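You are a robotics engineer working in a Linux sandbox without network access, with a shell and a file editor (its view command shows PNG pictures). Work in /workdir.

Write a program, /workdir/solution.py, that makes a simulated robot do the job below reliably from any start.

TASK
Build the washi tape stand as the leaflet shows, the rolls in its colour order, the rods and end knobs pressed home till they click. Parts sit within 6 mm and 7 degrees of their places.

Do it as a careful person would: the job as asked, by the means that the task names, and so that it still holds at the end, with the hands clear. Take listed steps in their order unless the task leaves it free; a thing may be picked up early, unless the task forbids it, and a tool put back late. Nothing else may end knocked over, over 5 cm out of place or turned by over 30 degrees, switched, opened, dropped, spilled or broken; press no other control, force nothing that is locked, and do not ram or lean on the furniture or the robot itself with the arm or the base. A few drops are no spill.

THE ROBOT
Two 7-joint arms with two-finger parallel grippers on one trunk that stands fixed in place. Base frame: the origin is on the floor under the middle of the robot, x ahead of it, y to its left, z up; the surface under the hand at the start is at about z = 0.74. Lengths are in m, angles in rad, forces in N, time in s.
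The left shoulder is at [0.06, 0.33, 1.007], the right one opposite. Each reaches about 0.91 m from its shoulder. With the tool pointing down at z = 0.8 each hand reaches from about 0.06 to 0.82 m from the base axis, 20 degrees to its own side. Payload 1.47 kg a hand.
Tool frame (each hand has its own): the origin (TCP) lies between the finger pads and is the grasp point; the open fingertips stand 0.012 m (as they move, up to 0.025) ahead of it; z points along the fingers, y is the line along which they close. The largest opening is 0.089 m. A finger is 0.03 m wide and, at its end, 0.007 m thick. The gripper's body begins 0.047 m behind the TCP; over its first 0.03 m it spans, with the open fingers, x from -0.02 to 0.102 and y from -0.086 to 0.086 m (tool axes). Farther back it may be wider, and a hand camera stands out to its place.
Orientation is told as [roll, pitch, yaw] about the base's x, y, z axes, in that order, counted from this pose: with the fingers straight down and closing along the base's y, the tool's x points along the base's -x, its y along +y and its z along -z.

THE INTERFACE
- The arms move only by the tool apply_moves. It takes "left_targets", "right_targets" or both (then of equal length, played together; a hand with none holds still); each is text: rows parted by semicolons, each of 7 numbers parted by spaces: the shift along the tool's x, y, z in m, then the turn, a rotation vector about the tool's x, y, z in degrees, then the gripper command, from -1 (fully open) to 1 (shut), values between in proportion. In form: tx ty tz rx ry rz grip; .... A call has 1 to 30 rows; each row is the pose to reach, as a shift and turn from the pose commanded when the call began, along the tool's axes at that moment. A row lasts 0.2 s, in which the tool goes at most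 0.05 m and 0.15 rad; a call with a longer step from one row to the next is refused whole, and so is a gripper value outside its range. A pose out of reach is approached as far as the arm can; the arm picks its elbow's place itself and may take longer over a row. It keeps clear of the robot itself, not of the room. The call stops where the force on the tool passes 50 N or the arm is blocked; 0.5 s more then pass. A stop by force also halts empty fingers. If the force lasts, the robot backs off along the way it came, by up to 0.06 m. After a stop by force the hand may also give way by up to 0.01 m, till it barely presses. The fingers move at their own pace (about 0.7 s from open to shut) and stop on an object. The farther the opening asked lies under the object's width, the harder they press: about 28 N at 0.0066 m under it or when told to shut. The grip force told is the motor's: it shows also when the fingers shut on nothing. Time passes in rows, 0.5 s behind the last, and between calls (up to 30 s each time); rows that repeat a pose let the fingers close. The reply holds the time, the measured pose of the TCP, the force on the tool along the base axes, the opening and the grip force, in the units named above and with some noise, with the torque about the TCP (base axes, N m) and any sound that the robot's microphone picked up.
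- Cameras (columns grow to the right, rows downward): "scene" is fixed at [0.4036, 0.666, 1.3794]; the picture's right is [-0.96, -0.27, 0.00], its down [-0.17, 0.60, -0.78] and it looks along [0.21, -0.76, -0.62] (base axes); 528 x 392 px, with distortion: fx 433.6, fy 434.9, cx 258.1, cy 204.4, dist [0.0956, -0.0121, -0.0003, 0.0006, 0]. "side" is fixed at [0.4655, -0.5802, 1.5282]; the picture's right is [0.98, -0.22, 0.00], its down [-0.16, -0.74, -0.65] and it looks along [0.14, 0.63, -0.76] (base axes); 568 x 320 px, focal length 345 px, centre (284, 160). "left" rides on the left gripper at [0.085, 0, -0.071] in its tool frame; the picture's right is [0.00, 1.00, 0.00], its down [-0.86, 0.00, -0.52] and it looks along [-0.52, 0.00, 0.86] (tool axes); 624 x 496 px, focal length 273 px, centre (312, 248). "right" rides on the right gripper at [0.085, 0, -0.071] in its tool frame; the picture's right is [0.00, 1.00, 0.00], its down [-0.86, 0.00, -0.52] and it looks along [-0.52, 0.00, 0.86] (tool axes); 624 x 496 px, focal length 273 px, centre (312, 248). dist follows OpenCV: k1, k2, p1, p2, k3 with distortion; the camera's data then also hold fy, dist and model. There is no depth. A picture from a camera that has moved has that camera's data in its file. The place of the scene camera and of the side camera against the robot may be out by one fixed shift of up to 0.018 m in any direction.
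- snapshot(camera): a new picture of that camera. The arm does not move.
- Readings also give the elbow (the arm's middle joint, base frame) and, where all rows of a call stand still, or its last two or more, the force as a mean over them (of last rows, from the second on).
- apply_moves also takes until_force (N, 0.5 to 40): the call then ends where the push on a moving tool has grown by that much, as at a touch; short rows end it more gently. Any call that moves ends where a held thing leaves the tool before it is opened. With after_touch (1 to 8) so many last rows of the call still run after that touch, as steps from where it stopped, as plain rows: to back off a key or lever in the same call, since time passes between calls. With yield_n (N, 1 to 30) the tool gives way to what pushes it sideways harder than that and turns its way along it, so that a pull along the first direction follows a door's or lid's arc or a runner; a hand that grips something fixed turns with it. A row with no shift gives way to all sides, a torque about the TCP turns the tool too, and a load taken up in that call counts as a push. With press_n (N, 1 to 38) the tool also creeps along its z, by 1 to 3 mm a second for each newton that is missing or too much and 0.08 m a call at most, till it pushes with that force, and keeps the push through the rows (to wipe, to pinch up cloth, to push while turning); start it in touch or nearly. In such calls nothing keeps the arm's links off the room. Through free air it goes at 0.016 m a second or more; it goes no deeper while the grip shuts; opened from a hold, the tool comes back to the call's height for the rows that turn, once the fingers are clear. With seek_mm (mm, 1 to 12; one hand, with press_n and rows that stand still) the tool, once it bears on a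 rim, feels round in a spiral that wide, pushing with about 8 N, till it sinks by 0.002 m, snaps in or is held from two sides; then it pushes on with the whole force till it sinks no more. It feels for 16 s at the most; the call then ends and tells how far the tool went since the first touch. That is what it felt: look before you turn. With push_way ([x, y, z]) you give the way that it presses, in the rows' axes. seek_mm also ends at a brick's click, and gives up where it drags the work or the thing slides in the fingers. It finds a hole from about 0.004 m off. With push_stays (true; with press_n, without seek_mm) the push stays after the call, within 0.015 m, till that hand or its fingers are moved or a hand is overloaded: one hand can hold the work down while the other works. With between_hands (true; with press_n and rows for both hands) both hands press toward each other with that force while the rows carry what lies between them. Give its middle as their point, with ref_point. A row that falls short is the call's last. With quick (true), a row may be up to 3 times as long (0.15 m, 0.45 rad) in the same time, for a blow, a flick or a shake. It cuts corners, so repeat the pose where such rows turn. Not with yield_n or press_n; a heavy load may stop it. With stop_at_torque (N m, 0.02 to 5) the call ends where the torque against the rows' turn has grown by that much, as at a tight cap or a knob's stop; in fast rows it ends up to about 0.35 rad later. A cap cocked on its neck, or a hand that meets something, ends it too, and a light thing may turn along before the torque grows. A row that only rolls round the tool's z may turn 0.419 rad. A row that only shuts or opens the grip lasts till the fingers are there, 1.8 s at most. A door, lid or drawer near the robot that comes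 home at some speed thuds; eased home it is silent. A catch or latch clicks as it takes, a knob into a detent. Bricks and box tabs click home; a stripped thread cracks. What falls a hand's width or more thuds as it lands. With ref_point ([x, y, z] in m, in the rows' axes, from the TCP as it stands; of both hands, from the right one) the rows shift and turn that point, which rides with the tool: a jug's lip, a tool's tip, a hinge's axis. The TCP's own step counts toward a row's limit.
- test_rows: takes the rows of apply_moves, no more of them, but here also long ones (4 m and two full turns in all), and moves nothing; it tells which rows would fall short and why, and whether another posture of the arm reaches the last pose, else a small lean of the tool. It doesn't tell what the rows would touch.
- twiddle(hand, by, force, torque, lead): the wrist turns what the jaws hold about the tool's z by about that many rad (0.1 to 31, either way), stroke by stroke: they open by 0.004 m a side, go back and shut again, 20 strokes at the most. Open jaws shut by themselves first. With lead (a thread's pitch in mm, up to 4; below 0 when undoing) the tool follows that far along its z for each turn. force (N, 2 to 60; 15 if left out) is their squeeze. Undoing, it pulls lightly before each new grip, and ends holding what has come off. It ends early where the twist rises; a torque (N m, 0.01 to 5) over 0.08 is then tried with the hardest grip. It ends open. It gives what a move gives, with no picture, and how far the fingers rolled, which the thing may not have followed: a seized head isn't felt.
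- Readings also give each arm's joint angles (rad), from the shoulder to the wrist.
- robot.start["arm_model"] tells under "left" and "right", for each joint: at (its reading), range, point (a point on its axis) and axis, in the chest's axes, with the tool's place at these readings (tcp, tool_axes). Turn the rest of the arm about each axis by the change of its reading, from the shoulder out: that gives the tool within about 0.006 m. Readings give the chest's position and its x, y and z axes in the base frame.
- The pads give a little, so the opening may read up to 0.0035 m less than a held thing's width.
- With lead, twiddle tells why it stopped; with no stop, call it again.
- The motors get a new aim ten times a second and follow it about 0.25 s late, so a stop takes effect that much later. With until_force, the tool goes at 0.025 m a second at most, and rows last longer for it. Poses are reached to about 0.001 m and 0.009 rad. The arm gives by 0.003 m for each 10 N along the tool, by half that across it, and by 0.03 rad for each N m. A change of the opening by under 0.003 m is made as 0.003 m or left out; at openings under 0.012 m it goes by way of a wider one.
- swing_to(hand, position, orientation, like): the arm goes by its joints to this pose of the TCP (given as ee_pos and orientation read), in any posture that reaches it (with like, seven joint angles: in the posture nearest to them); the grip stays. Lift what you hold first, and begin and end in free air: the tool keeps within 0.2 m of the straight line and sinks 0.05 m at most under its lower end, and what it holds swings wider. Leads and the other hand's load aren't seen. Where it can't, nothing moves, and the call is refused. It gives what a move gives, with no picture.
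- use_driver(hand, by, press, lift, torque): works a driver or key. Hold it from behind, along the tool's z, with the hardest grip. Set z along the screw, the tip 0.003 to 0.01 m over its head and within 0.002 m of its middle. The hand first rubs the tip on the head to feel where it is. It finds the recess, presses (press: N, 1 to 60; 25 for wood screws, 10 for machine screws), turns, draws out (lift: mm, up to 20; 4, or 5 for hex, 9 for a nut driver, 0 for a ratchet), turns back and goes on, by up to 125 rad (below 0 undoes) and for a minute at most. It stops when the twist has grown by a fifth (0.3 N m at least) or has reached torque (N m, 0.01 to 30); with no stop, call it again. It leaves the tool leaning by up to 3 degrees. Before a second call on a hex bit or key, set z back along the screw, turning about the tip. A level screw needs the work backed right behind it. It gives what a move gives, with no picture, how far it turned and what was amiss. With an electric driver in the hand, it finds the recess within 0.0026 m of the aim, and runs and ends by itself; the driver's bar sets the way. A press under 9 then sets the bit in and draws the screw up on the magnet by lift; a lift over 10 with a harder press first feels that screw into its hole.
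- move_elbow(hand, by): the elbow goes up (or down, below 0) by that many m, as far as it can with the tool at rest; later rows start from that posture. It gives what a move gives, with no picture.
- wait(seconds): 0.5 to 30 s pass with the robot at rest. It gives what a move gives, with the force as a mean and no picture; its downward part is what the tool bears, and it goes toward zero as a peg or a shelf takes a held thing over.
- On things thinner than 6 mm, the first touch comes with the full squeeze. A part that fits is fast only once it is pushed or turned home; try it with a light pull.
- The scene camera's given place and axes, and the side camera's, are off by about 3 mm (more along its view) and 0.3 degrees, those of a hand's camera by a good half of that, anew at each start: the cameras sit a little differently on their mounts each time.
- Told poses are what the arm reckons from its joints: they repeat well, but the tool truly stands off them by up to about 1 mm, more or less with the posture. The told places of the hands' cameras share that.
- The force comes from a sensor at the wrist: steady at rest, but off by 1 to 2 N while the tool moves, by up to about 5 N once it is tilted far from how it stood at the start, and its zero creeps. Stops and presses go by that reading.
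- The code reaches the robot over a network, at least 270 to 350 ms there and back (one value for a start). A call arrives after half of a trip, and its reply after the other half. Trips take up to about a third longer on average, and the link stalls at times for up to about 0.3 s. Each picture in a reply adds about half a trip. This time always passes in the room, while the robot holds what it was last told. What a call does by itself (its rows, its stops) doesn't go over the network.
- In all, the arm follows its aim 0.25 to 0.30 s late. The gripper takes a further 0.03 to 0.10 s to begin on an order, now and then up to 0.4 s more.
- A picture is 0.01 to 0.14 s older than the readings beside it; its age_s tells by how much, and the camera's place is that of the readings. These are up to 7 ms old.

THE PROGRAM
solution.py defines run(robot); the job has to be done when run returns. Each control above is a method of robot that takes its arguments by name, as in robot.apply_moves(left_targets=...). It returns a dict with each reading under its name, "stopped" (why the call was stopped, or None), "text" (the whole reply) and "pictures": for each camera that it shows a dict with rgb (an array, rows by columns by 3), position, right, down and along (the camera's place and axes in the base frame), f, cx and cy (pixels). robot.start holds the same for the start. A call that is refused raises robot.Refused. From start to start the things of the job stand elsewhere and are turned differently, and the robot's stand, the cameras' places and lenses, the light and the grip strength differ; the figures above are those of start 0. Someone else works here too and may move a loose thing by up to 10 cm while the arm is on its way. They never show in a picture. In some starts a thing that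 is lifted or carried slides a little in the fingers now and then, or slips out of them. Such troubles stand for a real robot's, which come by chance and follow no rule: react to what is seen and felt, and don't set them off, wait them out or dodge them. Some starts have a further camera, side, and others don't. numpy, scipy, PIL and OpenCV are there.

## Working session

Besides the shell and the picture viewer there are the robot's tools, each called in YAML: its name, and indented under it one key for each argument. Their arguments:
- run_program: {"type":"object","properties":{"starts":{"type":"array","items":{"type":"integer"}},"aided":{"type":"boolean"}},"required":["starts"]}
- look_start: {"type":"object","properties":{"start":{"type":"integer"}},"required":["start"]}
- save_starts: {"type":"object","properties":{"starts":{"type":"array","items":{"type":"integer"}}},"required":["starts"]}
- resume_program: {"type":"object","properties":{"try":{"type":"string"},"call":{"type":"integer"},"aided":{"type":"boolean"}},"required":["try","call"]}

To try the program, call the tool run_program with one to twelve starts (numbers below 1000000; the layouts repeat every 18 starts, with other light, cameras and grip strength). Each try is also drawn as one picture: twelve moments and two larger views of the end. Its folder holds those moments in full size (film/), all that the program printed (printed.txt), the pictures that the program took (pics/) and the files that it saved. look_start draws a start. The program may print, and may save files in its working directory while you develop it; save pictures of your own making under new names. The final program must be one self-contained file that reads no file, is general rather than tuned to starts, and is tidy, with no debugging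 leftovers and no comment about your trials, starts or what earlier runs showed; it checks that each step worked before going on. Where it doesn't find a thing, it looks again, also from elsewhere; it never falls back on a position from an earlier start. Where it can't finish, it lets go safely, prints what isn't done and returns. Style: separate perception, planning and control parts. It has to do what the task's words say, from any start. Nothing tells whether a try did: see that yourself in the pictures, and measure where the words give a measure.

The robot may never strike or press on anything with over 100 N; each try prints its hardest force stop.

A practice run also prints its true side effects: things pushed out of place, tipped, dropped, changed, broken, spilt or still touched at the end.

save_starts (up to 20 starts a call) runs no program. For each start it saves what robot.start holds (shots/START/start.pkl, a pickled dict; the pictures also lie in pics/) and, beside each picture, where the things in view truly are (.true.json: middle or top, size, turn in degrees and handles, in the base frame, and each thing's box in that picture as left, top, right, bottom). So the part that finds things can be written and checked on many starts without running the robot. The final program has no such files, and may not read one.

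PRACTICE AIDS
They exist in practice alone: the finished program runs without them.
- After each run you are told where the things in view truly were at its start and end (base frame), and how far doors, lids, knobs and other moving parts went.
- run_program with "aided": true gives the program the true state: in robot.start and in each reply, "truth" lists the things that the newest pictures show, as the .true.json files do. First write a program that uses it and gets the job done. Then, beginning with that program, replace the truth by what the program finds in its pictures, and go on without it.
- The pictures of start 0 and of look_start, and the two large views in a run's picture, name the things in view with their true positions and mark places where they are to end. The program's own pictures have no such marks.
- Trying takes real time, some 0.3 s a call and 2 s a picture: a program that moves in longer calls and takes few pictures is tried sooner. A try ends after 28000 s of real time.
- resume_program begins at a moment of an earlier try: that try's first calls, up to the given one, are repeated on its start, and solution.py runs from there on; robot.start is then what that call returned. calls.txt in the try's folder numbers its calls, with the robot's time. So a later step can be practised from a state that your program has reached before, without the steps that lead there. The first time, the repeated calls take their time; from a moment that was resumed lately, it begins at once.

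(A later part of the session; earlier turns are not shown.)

View /workdir/v/a.png

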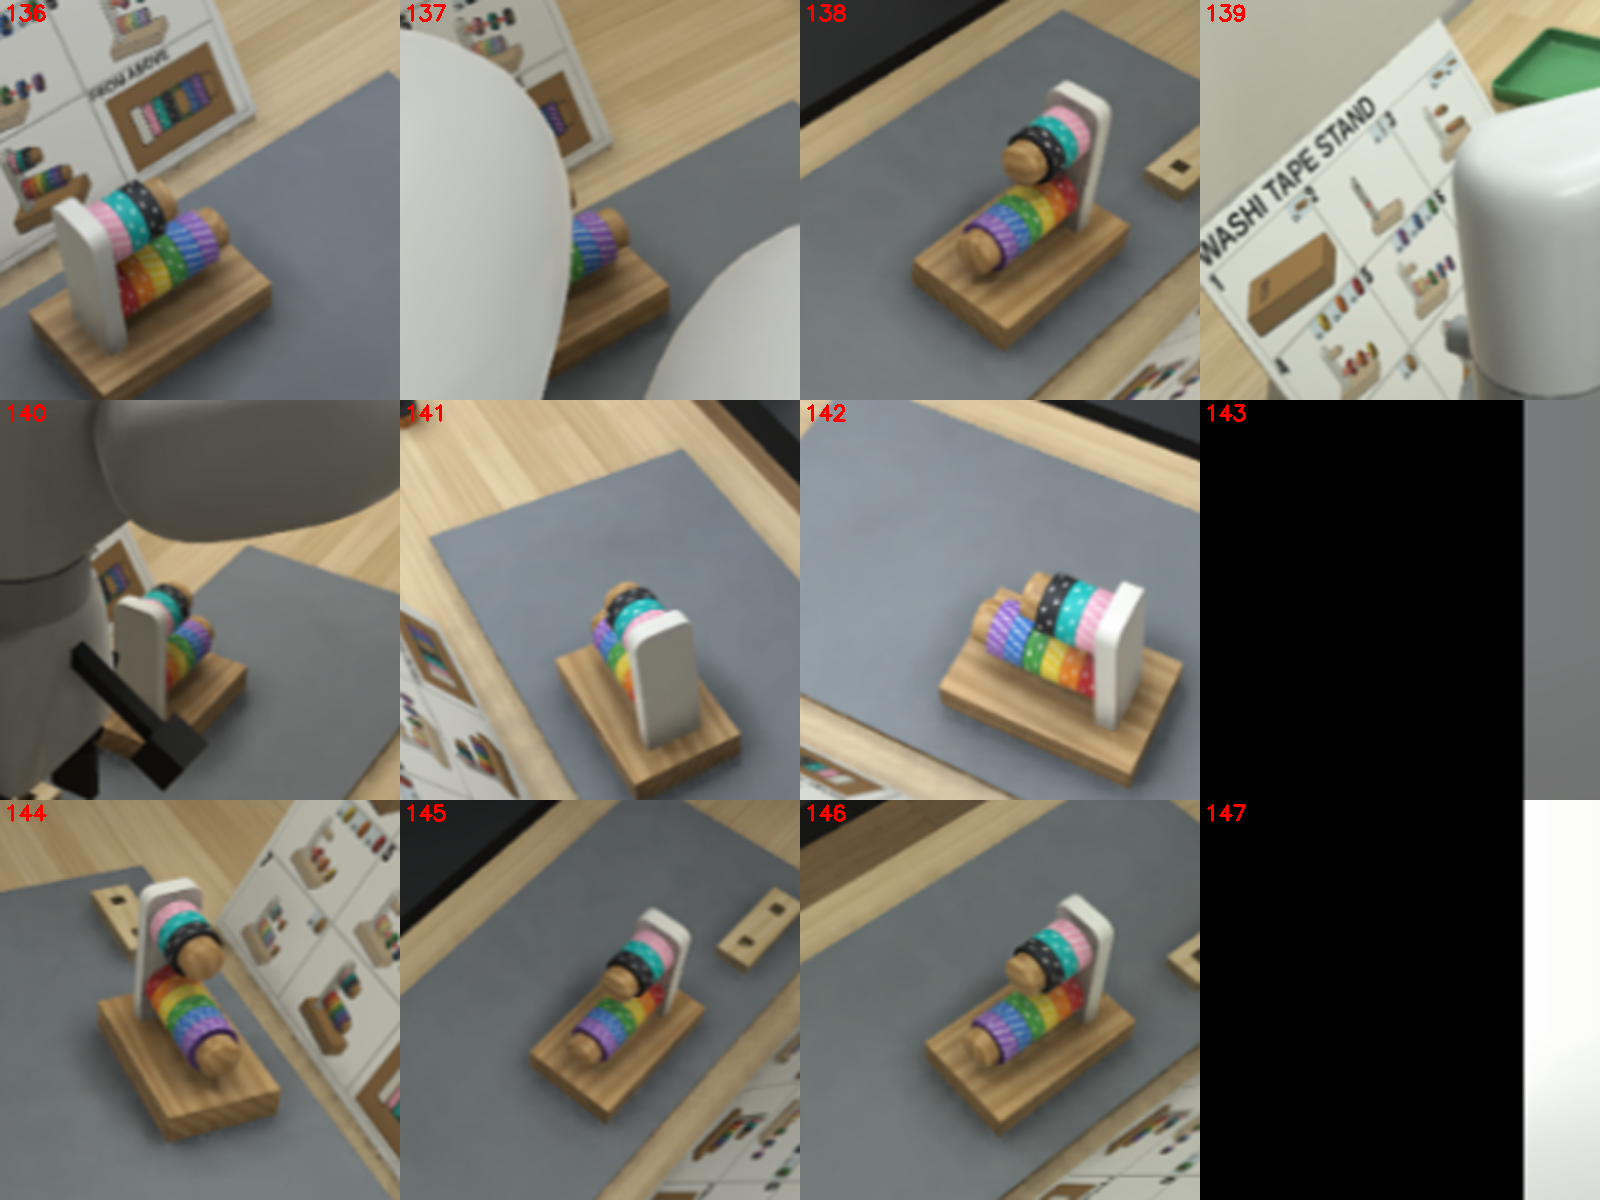

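View /workdir/v/b.png

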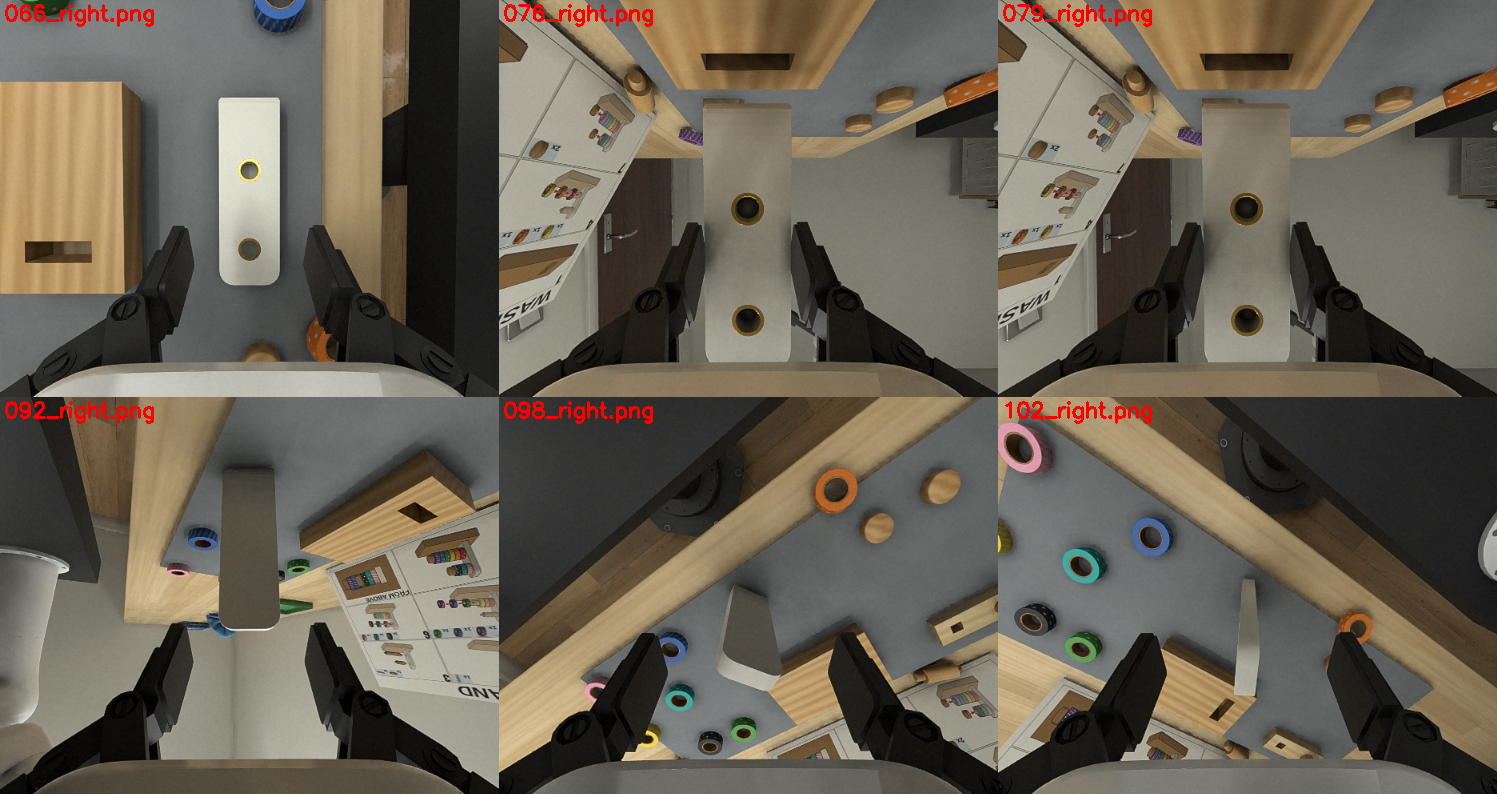

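run_program:
  starts: [900004,900005,900006,900007,900008,900009,450010,450012,450014,450016,450018,450020]
  aided: false

```text
start 900004: the program ran to its end; ended at 1009 s after 489 calls; force stops 0; side effects: none; picture: runs/031_start900004/film.png
truly, at the start (base frame, m): upright middle [0.548, 0.029, 0.757], turned 110.0 degrees; washi roll middle [0.669, -0.321, 0.747], turned 21.0 degrees; washi roll middle [0.63, 0.185, 0.756], turned 50.0 degrees; washi roll middle [0.751, -0.329, 0.747], turned 59.0 degrees; washi roll middle [0.781, -0.085, 0.756], turned 112.0 degrees; washi roll middle [0.747, -0.159, 0.756], turned -133.0 degrees; washi roll middle [0.611, 0.296, 0.756], turned -47.0 degrees; washi roll middle [0.661, -0.164, 0.756], turned -36.0 degrees; washi roll middle [0.565, -0.107, 0.756], turned 111.0 degrees; washi roll middle [0.569, -0.292, 0.753], turned -18.0 degrees; long rod middle [0.73, 0.3, 0.809], turned 90.0 degrees; end knob middle [0.545, 0.28, 0.757], turned 90.0 degrees; short rod middle [0.491, 0.219, 0.761], turned 71.0 degrees; end knob middle [0.528, 0.158, 0.757], turned -91.0 degrees
truly, at the end (base frame, m): upright middle [0.695, 0.098, 0.832], turned 91.0 degrees; washi roll middle [0.695, 0.082, 0.815], turned 0.0 degrees; washi roll middle [0.695, 0.067, 0.815], turned 1.0 degrees; washi roll middle [0.695, 0.052, 0.815], turned 0.0 degrees; washi roll middle [0.695, 0.037, 0.814], turned 1.0 degrees; washi roll middle [0.695, 0.022, 0.814], turned -180.0 degrees; washi roll middle [0.695, 0.007, 0.814], turned 180.0 degrees; washi roll middle [0.695, 0.079, 0.88], turned 2.0 degrees; washi roll middle [0.695, 0.064, 0.88], turned -3.0 degrees; washi roll middle [0.695, 0.049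, 0.88], turned 0.0 degrees; long rod middle [0.695, 0.045, 0.815], turned -1.0 degrees; end knob middle [0.695, -0.011, 0.814], turned 0.0 degrees; short rod middle [0.695, 0.067, 0.881], turned -178.0 degrees; end knob middle [0.695, 0.033, 0.88], turned 180.0 degrees
upright: the upright slipped out of the fingers
short rod: the right arm has no clear way
short rod: the right arm has no clear way
short rod: the right arm has no clear way
purple: the right arm has no clear way
The stand is built.

start 900005: the program ran to its end; ended at 897 s after 480 calls; force stops 0; side effects: none; picture: runs/031_start900005/film.png
truly, at the start (base frame, m): upright middle [0.498, 0.014, 0.757], turned 100.0 degrees; washi roll middle [0.662, -0.294, 0.753], turned 178.0 degrees; washi roll middle [0.565, 0.182, 0.756], turned -93.0 degrees; washi roll middle [0.543, -0.352, 0.747], turned -31.0 degrees; washi roll middle [0.633, 0.175, 0.756], turned 1.0 degrees; washi roll middle [0.463, -0.288, 0.754], turned 73.0 degrees; washi roll middle [0.511, 0.291, 0.756], turned -89.0 degrees; washi roll middle [0.668, -0.156, 0.756], turned 44.0 degrees; washi roll middle [0.583, -0.152, 0.756], turned -139.0 degrees; washi roll middle [0.409, -0.074, 0.756], turned -108.0 degrees; long rod middle [0.63, 0.3, 0.809], turned 90.0 degrees; end knob middle [0.45, 0.237, 0.757], turned -55.0 degrees; short rod middle [0.378, 0.086, 0.758], turned -147.0 degrees; end knob middle [0.46, 0.171, 0.757], turned 65.0 degrees; project board middle [0.54, 0.05, 0.752], turned -90.0 degrees; stand base middle [0.6, 0.05, 0.764], turned -90.0 degrees
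truly, at the end (base frame, m): upright middle [0.594, 0.103, 0.832], turned 89.0 degrees; washi roll middle [0.595, 0.087, 0.815], turned -179.0 degrees; washi roll middle [0.595, 0.072, 0.815], turned -180.0 degrees; washi roll middle [0.595, 0.056, 0.815], turned 1.0 degrees; washi roll middle [0.595, 0.041, 0.814], turned 4.0 degrees; washi roll middle [0.595, 0.026, 0.814], turned -66.0 degrees; washi roll middle [0.595, 0.011, 0.814], turned -179.0 degrees; washi roll middle [0.595, 0.085, 0.88], turned 179.0 degrees; washi roll middle [0.595, 0.07, 0.88], turned 0.0 degrees; washi roll middle [0.595, 0.055, 0.88], turned 179.0 degrees; long rod middle [0.595, 0.05, 0.815], turned 1.0 degrees; end knob middle [0.595, 0.038, 0.88], turned -176.0 degrees; short rod middle [0.595, 0.072, 0.881], turned -175.0 degrees; end knob middle [0.595, -0.006, 0.814], turned 1.0 degrees
teal: the teal slipped out of the fingers
The stand is built.

start 900006: the program ran to its end; ended at 965 s after 480 calls; force stops 0; side effects: none; picture: runs/031_start900006/film.png
truly, at the start (base frame, m): upright middle [0.455, -0.049, 0.757], turned -90.0 degrees; washi roll middle [0.549, -0.423, 0.747], turned -47.0 degrees; washi roll middle [0.383, -0.064, 0.755], turned 46.0 degrees; washi roll middle [0.657, -0.376, 0.756], turned 82.0 degrees; washi roll middle [0.472, -0.391, 0.753], turned -81.0 degrees; washi roll middle [0.66, -0.176, 0.756], turned 139.0 degrees; washi roll middle [0.512, 0.164, 0.756], turned 10.0 degrees; washi roll middle [0.55, -0.245, 0.756], turned -50.0 degrees; washi roll middle [0.378, -0.184, 0.753], turned 61.0 degrees; washi roll middle [0.385, -0.26, 0.755], turned 50.0 degrees; long rod middle [0.63, 0.2, 0.809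], turned 90.0 degrees; end knob middle [0.445, 0.18, 0.757], turned 90.0 degrees; short rod middle [0.681, 0.082, 0.761], turned -82.0 degrees; end knob middle [0.421, 0.094, 0.757], turned 7.0 degrees; project board middle [0.54, -0.05, 0.752], turned -90.0 degrees; stand base middle [0.6, -0.05, 0.764], turned -90.0 degrees
truly, at the end (base frame, m): upright middle [0.595, -0.001, 0.832], turned 90.0 degrees; washi roll middle [0.596, -0.017, 0.815], turned 2.0 degrees; washi roll middle [0.596, -0.032, 0.815], turned -177.0 degrees; washi roll middle [0.596, -0.047, 0.815], turned -1.0 degrees; washi roll middle [0.597, -0.062, 0.814], turned 4.0 degrees; washi roll middle [0.597, -0.077, 0.814], turned 2.0 degrees; washi roll middle [0.598, -0.092, 0.814], turned 4.0 degrees; washi roll middle [0.596, -0.02, 0.88], turned -178.0 degrees; washi roll middle [0.596, -0.035, 0.88], turned 0.0 degrees; washi roll middle [0.596, -0.05, 0.88], turned 0.0 degrees; end knob middle [0.597, -0.066, 0.88], turned 1.0 degrees; short rod middle [0.596, -0.032, 0.881], turned -177.0 degrees; end knob middle [0.598, -0.11, 0.814], turned 4.0 degrees
teal: the teal slipped out of the fingers
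The stand is built.

start 900007: the program ran to its end; ended at 861 s after 443 calls; force stops 0; side effects: none; picture: runs/031_start900007/film.png
truly, at the start (base frame, m): upright middle [0.405, 0.001, 0.757], turned -90.0 degrees; washi roll middle [0.53, -0.367, 0.747], turned 66.0 degrees; washi roll middle [0.479, 0.116, 0.756], turned 1.0 degrees; washi roll middle [0.533, -0.269, 0.756], turned 50.0 degrees; washi roll middle [0.58, -0.135, 0.756], turned 90.0 degrees; washi roll middle [0.399, -0.124, 0.756], turned -3.0 degrees; washi roll middle [0.504, 0.189, 0.756], turned 165.0 degrees; washi roll middle [0.644, -0.256, 0.755], turned -46.0 degrees; washi roll middle [0.421, -0.342, 0.753], turned 116.0 degrees; washi roll middle [0.327, -0.11, 0.753], turned -161.0 degrees; long rod middle [0.58, 0.25, 0.809], turned 90.0 degrees; end knob middle [0.418, 0.225, 0.757], turned -133.0 degrees; short rod middle [0.342, 0.168, 0.761], turned -47.0 degrees; end knob middle [0.404, 0.134, 0.757], turned -105.0 degrees; project board middle [0.49, 0.0, 0.752], turned -90.0 degrees; stand base middle [0.55, 0.0, 0.764], turned -90.0 degrees
truly, at the end (base frame, m): upright middle [0.547, 0.051, 0.832], turned 92.0 degrees; washi roll middle [0.548, 0.034, 0.815], turned -1.0 degrees; washi roll middle [0.548, 0.019, 0.815], turned 3.0 degrees; washi roll middle [0.548, 0.004, 0.815], turned 0.0 degrees; washi roll middle [0.549, -0.011, 0.814], turned -179.0 degrees; washi roll middle [0.549, -0.026, 0.814], turned -176.0 degrees; washi roll middle [0.549, -0.041, 0.814], turned -1.0 degrees; washi roll middle [0.548, 0.032, 0.88], turned -179.0 degrees; washi roll middle [0.548, 0.017, 0.88], turned -178.0 degrees; washi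 roll middle [0.549, 0.002, 0.88], turned 6.0 degrees; long rod middle [0.549, -0.001, 0.815], turned 1.0 degrees; end knob middle [0.549, -0.014, 0.88], turned -177.0 degrees; short rod middle [0.548, 0.02, 0.881], turned -174.0 degrees; end knob middle [0.55, -0.057, 0.814], turned -179.0 degrees; dabber middle [0.595, -0.555, 0.774], turned 90.0 degrees
green: the green slipped out of the fingers
The stand is built.

start 900008: the program ran to its end; ended at 946 s after 458 calls; force stops 0; side effects: none; picture: runs/031_start900008/film.png
truly, at the start (base frame, m): upright middle [0.306, -0.09, 0.757], turned -85.0 degrees; washi roll middle [0.493, -0.369, 0.756], turned -69.0 degrees; washi roll middle [0.227, -0.039, 0.753], turned -32.0 degrees; washi roll middle [0.423, -0.368, 0.756], turned 98.0 degrees; washi roll middle [0.335, 0.057, 0.756], turned 115.0 degrees; washi roll middle [0.39, -0.185, 0.756], turned -150.0 degrees; washi roll middle [0.42, 0.162, 0.756], turned 93.0 degrees; washi roll middle [0.48, -0.26, 0.756], turned 130.0 degrees; washi roll middle [0.23, -0.289, 0.754], turned 22.0 degrees; washi roll middle [0.39, -0.26, 0.756], turned -110.0 degrees; long rod middle [0.48, 0.2, 0.809], turned 90.0 degrees; end knob middle [0.295, 0.18, 0.757], turned 90.0 degrees; short rod middle [0.531, -0.107, 0.761], turned 75.0 degrees; end knob middle [0.27, 0.112, 0.757], turned -70.0 degrees; stand base middle [0.45, -0.05, 0.764], turned -90.0 degrees; project board middle [0.39, -0.05, 0.752], turned -90.0 degrees
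truly, at the end (base frame, m): upright middle [0.449, 0.0, 0.832], turned 90.0 degrees; washi roll middle [0.449, -0.016, 0.815], turned 4.0 degrees; washi roll middle [0.45, -0.031, 0.815], turned -1.0 degrees; washi roll middle [0.45, -0.046, 0.815], turned -178.0 degrees; washi roll middle [0.45, -0.061, 0.814], turned -1.0 degrees; washi roll middle [0.45, -0.076, 0.814], turned 0.0 degrees; washi roll middle [0.45, -0.091, 0.814], turned 0.0 degrees; washi roll middle [0.45, -0.018, 0.88], turned 2.0 degrees; washi roll middle [0.45, -0.033, 0.88], turned 59.0 degrees; washi roll middle [0.449, -0.048, 0.88], turned 177.0 degrees; long rod middle [0.45, -0.052, 0.815], turned 1.0 degrees; end knob middle [0.45, -0.064, 0.88], turned -180.0 degrees; short rod middle [0.449, -0.031, 0.881], turned -1.0 degrees; end knob middle [0.45, -0.108, 0.814], turned 180.0 degrees; dabber middle [0.495, -0.605, 0.774], turned 90.0 degrees; paint middle [0.57, -0.655, 0.765], turned -90.0 degrees
blue: the right arm has no clear way
The stand is built.

start 900009: the program ran to its end; ended at 854 s after 437 calls; force stops 0; side effects: none; picture: runs/031_start900009/film.png
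truly, at the start (base frame, m): upright middle [0.293, 0.06, 0.757], turned -170.0 degrees; washi roll middle [0.394, -0.282, 0.747], turned -92.0 degrees; washi roll middle [0.414, 0.256, 0.756], turned -105.0 degrees; washi roll middle [0.423, -0.21, 0.756], turned 106.0 degrees; washi roll middle [0.376, -0.114, 0.756], turned -110.0 degrees; washi roll middle [0.261, 0.16, 0.756], turned 22.0 degrees; washi roll middle [0.42, 0.327, 0.756], turned 62.0 degrees; washi roll middle [0.266, -0.188, 0.756], turned 15.0 degrees; washi roll middle [0.3, -0.063, 0.756], turned -16.0 degrees; washi roll middle [0.342, -0.213, 0.756], turned -104.0 degrees; long rod middle [0.48, 0.35, 0.809], turned 90.0 degrees; end knob middle [0.317, 0.355, 0.757], turned 65.0 degrees; short rod middle [0.305, 0.282, 0.761], turned -10.0 degrees; end knob middle [0.297, 0.23, 0.757], turned 74.0 degrees; stand base middle [0.45, 0.1, 0.764], turned -90.0 degrees; leaflet middle [0.678, 0.152, 0.873], turned -88.0 degrees
truly, at the end (base frame, m): upright middle [0.448, 0.152, 0.832], turned 88.0 degrees; washi roll middle [0.448, 0.136, 0.815], turned 113.0 degrees; washi roll middle [0.448, 0.121, 0.815], turned -178.0 degrees; washi roll middle [0.449, 0.106, 0.815], turned -175.0 degrees; washi roll middle [0.449, 0.091, 0.814], turned -180.0 degrees; washi roll middle [0.449, 0.076, 0.814], turned -178.0 degrees; washi roll middle [0.449, 0.061, 0.814], turned 3.0 degrees; washi roll middle [0.448, 0.133, 0.88], turned -178.0 degrees; washi roll middle [0.448, 0.118, 0.88], turned 3.0 degrees; washi roll middle [0.449, 0.103, 0.88], turned 179.0 degrees; long rod middle [0.449, 0.099, 0.815], turned 2.0 degrees; end knob middle [0.449, 0.087, 0.88], turned 180.0 degrees;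 short rod middle [0.449, 0.121, 0.881], turned 0.0 degrees; end knob middle [0.45, 0.043, 0.814], turned 179.0 degrees; dabber middle [0.495, -0.455, 0.774], turned 90.0 degrees; paint middle [0.57, -0.505, 0.765], turned -90.0 degrees
short rod: the fingers met something on their way down
The stand is built.

start 450010: the program ran to its end; ended at 834 s after 416 calls; force stops 0; side effects: none; picture: runs/031_start450010/film.png
truly, at the start (base frame, m): upright middle [0.305, 0.001, 0.757], turned -90.0 degrees; washi roll middle [0.507, -0.335, 0.755], turned -162.0 degrees; washi roll middle [0.432, 0.126, 0.756], turned 145.0 degrees; washi roll middle [0.414, -0.274, 0.756], turned 1.0 degrees; washi roll middle [0.48, -0.135, 0.756], turned 90.0 degrees; washi roll middle [0.27, -0.13, 0.756], turned -98.0 degrees; washi roll middle [0.38, 0.21, 0.756], turned 10.0 degrees; washi roll middle [0.527, -0.217, 0.756], turned -166.0 degrees; washi roll middle [0.396, -0.14, 0.756], turned -30.0 degrees; washi roll middle [0.307, -0.329, 0.756], turned 141.0 degrees; long rod middle [0.48, 0.25, 0.809], turned 90.0 degrees; end knob middle [0.295, 0.23, 0.757], turned 90.0 degrees; short rod middle [0.53, 0.076, 0.761], turned 75.0 degrees; end knob middle [0.295, 0.155, 0.757], turned 90.0 degrees; stand base middle [0.45, 0.0, 0.764], turned -90.0 degrees; project board middle [0.39, 0.0, 0.752], turned -90.0 degrees
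truly, at the end (base frame, m): upright middle [0.448, 0.051, 0.832], turned 91.0 degrees; washi roll middle [0.448, 0.033, 0.815], turned 180.0 degrees; washi roll middle [0.448, 0.018, 0.815], turned -177.0 degrees; washi roll middle [0.448, 0.003, 0.815], turned -179.0 degrees; washi roll middle [0.449, -0.012, 0.814], turned 177.0 degrees; washi roll middle [0.448, -0.027, 0.814], turned 0.0 degrees; washi roll middle [0.449, -0.042, 0.814], turned 173.0 degrees; washi roll middle [0.448, 0.032, 0.88], turned 0.0 degrees; washi roll middle [0.448, 0.017, 0.88], turned -178.0 degrees; washi roll middle [0.448, 0.002, 0.88], turned -179.0 degrees; long rod middle [0.448, -0.002, 0.815], turned 1.0 degrees; end knob middle [0.448, -0.014, 0.88], turned 177.0 degrees; short rod middle [0.448, 0.02, 0.881], turned -1.0 degrees; end knob middle [0.449, -0.058, 0.814], turned 1.0 degrees; dabber middle [0.495, -0.555, 0.774], turned 90.0 degrees; paint middle [0.57, -0.605, 0.765], turned -90.0 degrees
The stand is built.

start 450012: the program ran to its end; ended at 1027 s after 488 calls; force stops 0; side effects: none; picture: runs/031_start450012/film.png
truly, at the start (base frame, m): upright middle [0.305, 0.001, 0.757], turned -90.0 degrees; washi roll middle [0.476, -0.344, 0.753], turned 149.0 degrees; washi roll middle [0.536, 0.112, 0.756], turned 94.0 degrees; washi roll middle [0.374, -0.284, 0.756], turned -152.0 degrees; washi roll middle [0.297, -0.135, 0.756], turned -139.0 degrees; washi roll middle [0.513, -0.129, 0.756], turned 45.0 degrees; washi roll middle [0.418, 0.233, 0.756], turned 105.0 degrees; washi roll middle [0.443, -0.218, 0.756], turned 7.0 degrees; washi roll middle [0.231, -0.248, 0.754], turned -52.0 degrees; washi roll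 middle [0.429, -0.126, 0.756], turned 115.0 degrees; long rod middle [0.48, 0.25, 0.809], turned 90.0 degrees; end knob middle [0.295, 0.23, 0.757], turned 90.0 degrees; short rod middle [0.53, 0.199, 0.761], turned -90.0 degrees; end knob middle [0.295, 0.155, 0.757], turned 90.0 degrees; stand base middle [0.45, 0.0, 0.764], turned -90.0 degrees; project board middle [0.39, 0.0, 0.752], turned -90.0 degrees
truly, at the end (base frame, m): upright middle [0.449, 0.05, 0.832], turned 93.0 degrees; washi roll middle [0.449, 0.034, 0.815], turned -179.0 degrees; washi roll middle [0.45, 0.019, 0.815], turned -1.0 degrees; washi roll middle [0.45, 0.004, 0.815], turned 1.0 degrees; washi roll middle [0.45, -0.011, 0.814], turned 1.0 degrees; washi roll middle [0.45, -0.026, 0.814], turned 180.0 degrees; washi roll middle [0.45, -0.042, 0.814], turned 1.0 degrees; washi roll middle [0.449, 0.032, 0.88], turned -179.0 degrees; washi roll middle [0.45, 0.017, 0.88], turned 1.0 degrees; washi roll middle [0.45, 0.002, 0.88], turned 4.0 degrees; long rod middle [0.45, -0.002, 0.815], turned 1.0 degrees; end knob middle [0.45, -0.014, 0.88], turned 176.0 degrees; short rod middle [0.45, 0.019, 0.881], turned -178.0 degrees; end knob middle [0.451, -0.058, 0.814], turned 1.0 degrees; dabber middle [0.495, -0.555, 0.774], turned 90.0 degrees; paint middle [0.57, -0.605, 0.765], turned -90.0 degrees
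red: the fingers did not close on it
yellow: the right arm has no clear way
The stand is built.

start 450014: the program ran to its end; ended at 1004 s after 486 calls; force stops 0; side effects: none; picture: runs/031_start450014/film.png
truly, at the start (base frame, m): upright middle [0.355, 0.101, 0.757], turned -90.0 degrees; washi roll middle [0.557, -0.238, 0.754], turned 120.0 degrees; washi roll middle [0.282, 0.233, 0.754], turned 112.0 degrees; washi roll middle [0.444, -0.225, 0.756], turned -4.0 degrees; washi roll middle [0.533, -0.075, 0.756], turned 37.0 degrees; washi roll middle [0.518, 0.243, 0.756], turned -84.0 degrees; washi roll middle [0.601, 0.415, 0.754], turned 151.0 degrees; washi roll middle [0.325, -0.21, 0.756], turned -120.0 degrees; washi roll middle [0.411, -0.116, 0.756], turned -74.0 degrees; washi roll middle [0.527, -0.146, 0.756], turned 95.0 degrees; long rod middle [0.53, 0.35, 0.809], turned 90.0 degrees; end knob middle [0.345, 0.33, 0.757], turned 90.0 degrees; short rod middle [0.61, 0.248, 0.752], turned -19.0 degrees; end knob middle [0.345, 0.255, 0.757], turned 90.0 degrees; stand base middle [0.5, 0.1, 0.764], turned -90.0 degrees; project board middle [0.44, 0.1, 0.752], turned -90.0 degrees
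truly, at the end (base frame, m): upright middle [0.499, 0.148, 0.832], turned 90.0 degrees; washi roll middle [0.498, 0.132, 0.815], turned -178.0 degrees; washi roll middle [0.498, 0.117, 0.815], turned 180.0 degrees; washi roll middle [0.499, 0.102, 0.815], turned 0.0 degrees; washi roll middle [0.499, 0.087, 0.814], turned 179.0 degrees; washi roll middle [0.499, 0.072, 0.814], turned -179.0 degrees; washi roll middle [0.499, 0.057, 0.814], turned 1.0 degrees; washi roll middle [0.499, 0.13, 0.88], turned 180.0 degrees; washi roll middle [0.499, 0.115, 0.88], turned 177.0 degrees; washi roll middle [0.499, 0.099, 0.88], turned -2.0 degrees; long rod middle [0.499, 0.095, 0.815], turned 1.0 degrees; end knob middle [0.499, 0.083, 0.88], turned 176.0 degrees; short rod middle [0.499, 0.117, 0.881], turned 179.0 degrees; end knob middle [0.499, 0.039, 0.814], turned 176.0 degrees; dabber middle [0.545, -0.455, 0.774], turned 90.0 degrees
The stand is built.

start 450016: the program ran to its end; ended at 911 s after 458 calls; force stops 0; side effects: none; picture: runs/031_start450016/film.png
truly, at the start (base frame, m): upright middle [0.308, -0.012, 0.757], turned 5.0 degrees; washi roll middle [0.376, -0.379, 0.747], turned -177.0 degrees; washi roll middle [0.38, 0.135, 0.756], turned 50.0 degrees; washi roll middle [0.39, -0.285, 0.756], turned -70.0 degrees; washi roll middle [0.528, -0.3, 0.756], turned 179.0 degrees; washi roll middle [0.258, 0.077, 0.756], turned -53.0 degrees; washi roll middle [0.229, 0.277, 0.754], turned -34.0 degrees; washi roll middle [0.253, -0.299, 0.756], turned 113.0 degrees; washi roll middle [0.23, -0.092, 0.754], turned -11.0 degrees; washi roll middle [0.39, -0.21, 0.756], turned -110.0 degrees; long rod middle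 [0.48, 0.25, 0.809], turned 90.0 degrees; end knob middle [0.307, 0.215, 0.757], turned 109.0 degrees; short rod middle [0.527, 0.232, 0.761], turned 119.0 degrees; end knob middle [0.295, 0.155, 0.757], turned 90.0 degrees; stand base middle [0.45, 0.0, 0.764], turned -90.0 degrees; project board middle [0.39, 0.0, 0.752], turned -90.0 degrees
truly, at the end (base frame, m): upright middle [0.449, 0.05, 0.832], turned 91.0 degrees; washi roll middle [0.449, 0.033, 0.815], turned -180.0 degrees; washi roll middle [0.449, 0.018, 0.815], turned 2.0 degrees; washi roll middle [0.45, 0.003, 0.815], turned -176.0 degrees; washi roll middle [0.45, -0.013, 0.814], turned 1.0 degrees; washi roll middle [0.45, -0.028, 0.814], turned -180.0 degrees; washi roll middle [0.45, -0.043, 0.814], turned -4.0 degrees; washi roll middle [0.449, 0.032, 0.88], turned -178.0 degrees; washi roll middle [0.45, 0.017, 0.88], turned -1.0 degrees; washi roll middle [0.45, 0.001, 0.88], turned 180.0 degrees; long rod middle [0.45, -0.003, 0.815], turned 1.0 degrees; end knob middle [0.45, -0.015, 0.88], turned 11.0 degrees; short rod middle [0.449, 0.019, 0.881], turned -174.0 degrees; end knob middle [0.45, -0.059, 0.814], turned 1.0 degrees; dabber middle [0.495, -0.555, 0.774], turned 90.0 degrees; paint middle [0.57, -0.605, 0.765], turned -90.0 degrees
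short rod: the short rod slipped out of the fingers
The stand is built.

start 450018: the program ran to its end; ended at 1103 s after 524 calls; force stops 0; side effects: none; picture: runs/031_start450018/film.png
truly, at the start (base frame, m): upright middle [0.555, 0.051, 0.757], turned -90.0 degrees; washi roll middle [0.753, -0.242, 0.756], turned -41.0 degrees; washi roll middle [0.668, 0.193, 0.756], turned -13.0 degrees; washi roll middle [0.661, -0.32, 0.747], turned 7.0 degrees; washi roll middle [0.738, -0.114, 0.756], turned -99.0 degrees; washi roll middle [0.507, -0.197, 0.756], turned -27.0 degrees; washi roll middle [0.625, 0.295, 0.756], turned -3.0 degrees; washi roll middle [0.53, -0.278, 0.756], turned 133.0 degrees; washi roll middle [0.494, -0.124, 0.756], turned 165.0 degrees; washi roll middle [0.606, -0.161, 0.756], turned -132.0 degrees; long rod middle [0.73, 0.3, 0.809], turned 90.0 degrees; end knob middle [0.56, 0.289, 0.757], turned -22.0 degrees; short rod middle [0.751, 0.167, 0.761], turned 149.0 degrees; end knob middle [0.545, 0.205, 0.757], turned 90.0 degrees; project board middle [0.64, 0.05, 0.752], turned -90.0 degrees; stand base middle [0.7, 0.05, 0.764], turned -90.0 degrees
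truly, at the end (base frame, m): upright middle [0.697, 0.101, 0.832], turned 91.0 degrees; washi roll middle [0.697, 0.084, 0.815], turned 19.0 degrees; washi roll middle [0.697, 0.069, 0.815], turned 177.0 degrees; washi roll middle [0.697, 0.054, 0.815], turned 0.0 degrees; washi roll middle [0.697, 0.039, 0.814], turned -174.0 degrees; washi roll middle [0.697, 0.024, 0.814], turned -179.0 degrees; washi roll middle [0.697, 0.009, 0.814], turned 178.0 degrees; washi roll middle [0.697, 0.082, 0.88], turned -178.0 degrees; washi roll middle [0.697, 0.067, 0.88], turned -179.0 degrees; washi roll middle [0.697, 0.052, 0.88], turned 180.0 degrees; long rod middle [0.697, 0.048, 0.815], turned -3.0 degrees; end knob middle [0.697, -0.008, 0.814], turned 179.0 degrees; short rod middle [0.697, 0.07, 0.881], turned -9.0 degrees; end knob middle [0.697, 0.036, 0.88], turned 4.0 degrees
upright: the fingers met something on their way down
first knob: the first knob slipped out of the fingers
The stand is built.

start 450020: the program ran to its end; ended at 931 s after 457 calls; force stops 0; side effects: none; picture: runs/031_start450020/film.png
truly, at the start (base frame, m): upright middle [0.377, 0.044, 0.757], turned 120.0 degrees; washi roll middle [0.597, -0.228, 0.756], turned -179.0 degrees; washi roll middle [0.48, 0.235, 0.756], turned 50.0 degrees; washi roll middle [0.49, -0.185, 0.756], turned -70.0 degrees; washi roll middle [0.65, -0.156, 0.754], turned 177.0 degrees; washi roll middle [0.482, -0.067, 0.756], turned 25.0 degrees; washi roll middle [0.466, 0.319, 0.756], turned 30.0 degrees; washi roll middle [0.581, -0.071, 0.756], turned -100.0 degrees; washi roll middle [0.398, -0.176, 0.756], turned -13.0 degrees; washi roll middle [0.329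, -0.122, 0.754], turned 178.0 degrees; long rod middle [0.58, 0.35, 0.809], turned 90.0 degrees; end knob middle [0.395, 0.33, 0.757], turned 90.0 degrees; short rod middle [0.647, 0.413, 0.759], turned 9.0 degrees; end knob middle [0.372, 0.229, 0.757], turned -19.0 degrees; project board middle [0.49, 0.1, 0.752], turned -90.0 degrees; stand base middle [0.55, 0.1, 0.764], turned -90.0 degrees
truly, at the end (base frame, m): upright middle [0.547, 0.149, 0.832], turned 90.0 degrees; washi roll middle [0.547, 0.134, 0.815], turned -179.0 degrees; washi roll middle [0.547, 0.119, 0.815], turned 1.0 degrees; washi roll middle [0.547, 0.104, 0.815], turned -177.0 degrees; washi roll middle [0.547, 0.089, 0.814], turned -1.0 degrees; washi roll middle [0.546, 0.074, 0.814], turned 180.0 degrees; washi roll middle [0.546, 0.058, 0.814], turned 4.0 degrees; washi roll middle [0.547, 0.131, 0.88], turned -10.0 degrees; washi roll middle [0.547, 0.116, 0.88], turned -179.0 degrees; washi roll middle [0.547, 0.101, 0.88], turned 52.0 degrees; long rod middle [0.546, 0.097, 0.815], turned 0.0 degrees; end knob middle [0.546, 0.085, 0.88], turned 176.0 degrees; short rod middle [0.547, 0.118, 0.881], turned 2.0 degrees; end knob middle [0.546, 0.041, 0.814], turned -179.0 degrees; dabber middle [0.595, -0.455, 0.774], turned 90.0 degrees
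yellow: the fingers did not close on it
The stand is built.
```

View /workdir/runs/031_start900006/film.png

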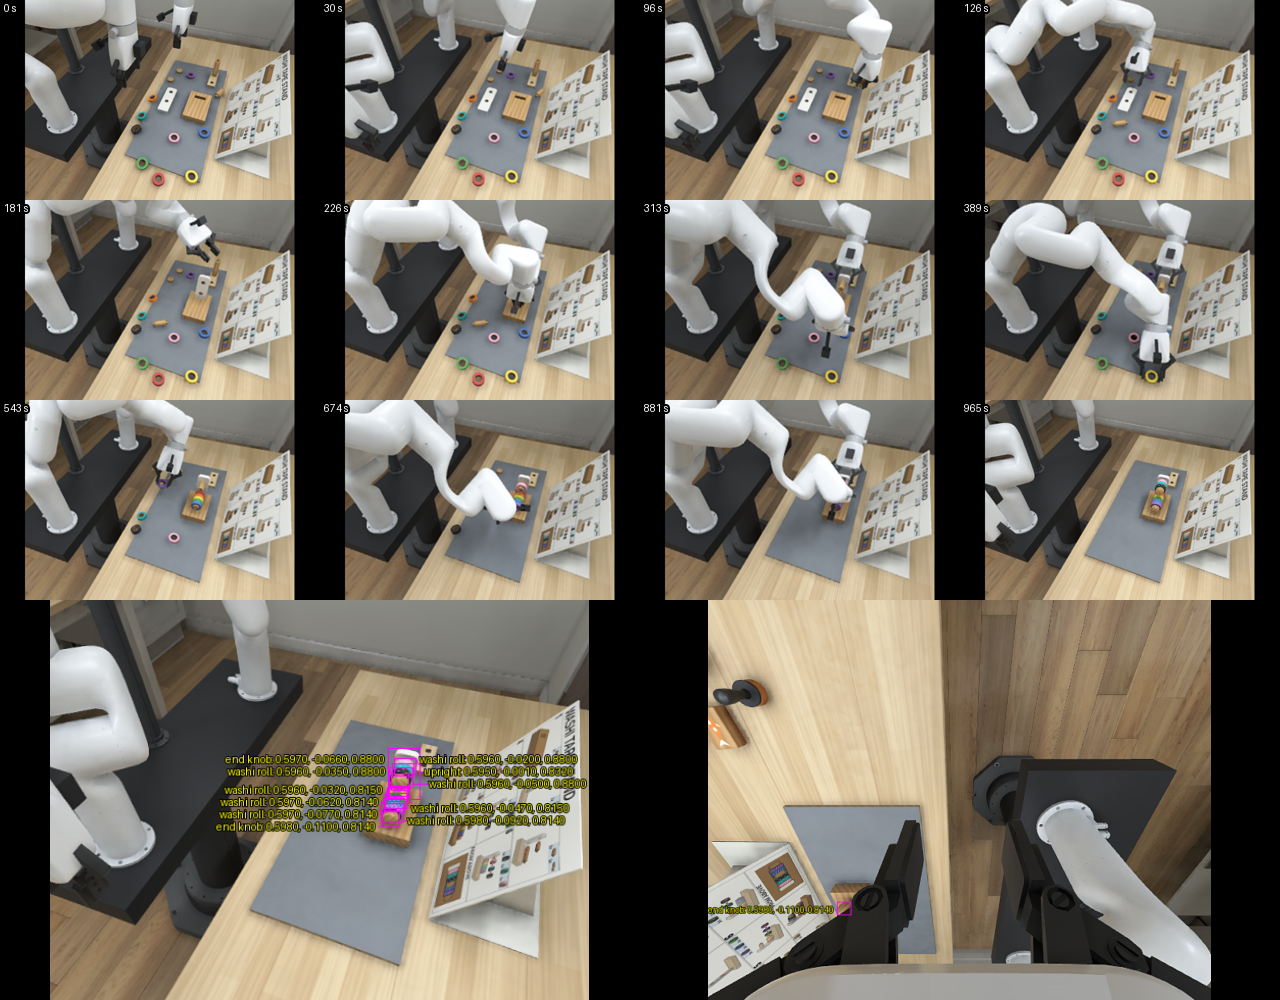

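```bash
cd /workdir && md5sum solution.py runs/030_start136/solution.py runs/031_start450020/solution.py; for k in "slipped" "did not close\|met something" "no clear way" "cannot be set in"; do echo "$k: $(cat runs/03[01]_*/printed.txt | grep -c "$k") times in $(grep -l "$k" runs/03[01]_*/printed.txt | wc -l) tries"; done; grep -l "The stand is built" runs/03[01]_*/printed.txt | wc -l
```

```text
b16b7d44cb15fc510be1ace46dc17890  solution.py
b16b7d44cb15fc510be1ace46dc17890  runs/030_start136/solution.py
b16b7d44cb15fc510be1ace46dc17890  runs/031_start450020/solution.py
slipped: 8 times in 7 tries
did not close\|met something: 4 times in 4 tries
no clear way: 6 times in 3 tries
cannot be set in: 1 times in 1 tries
24
```

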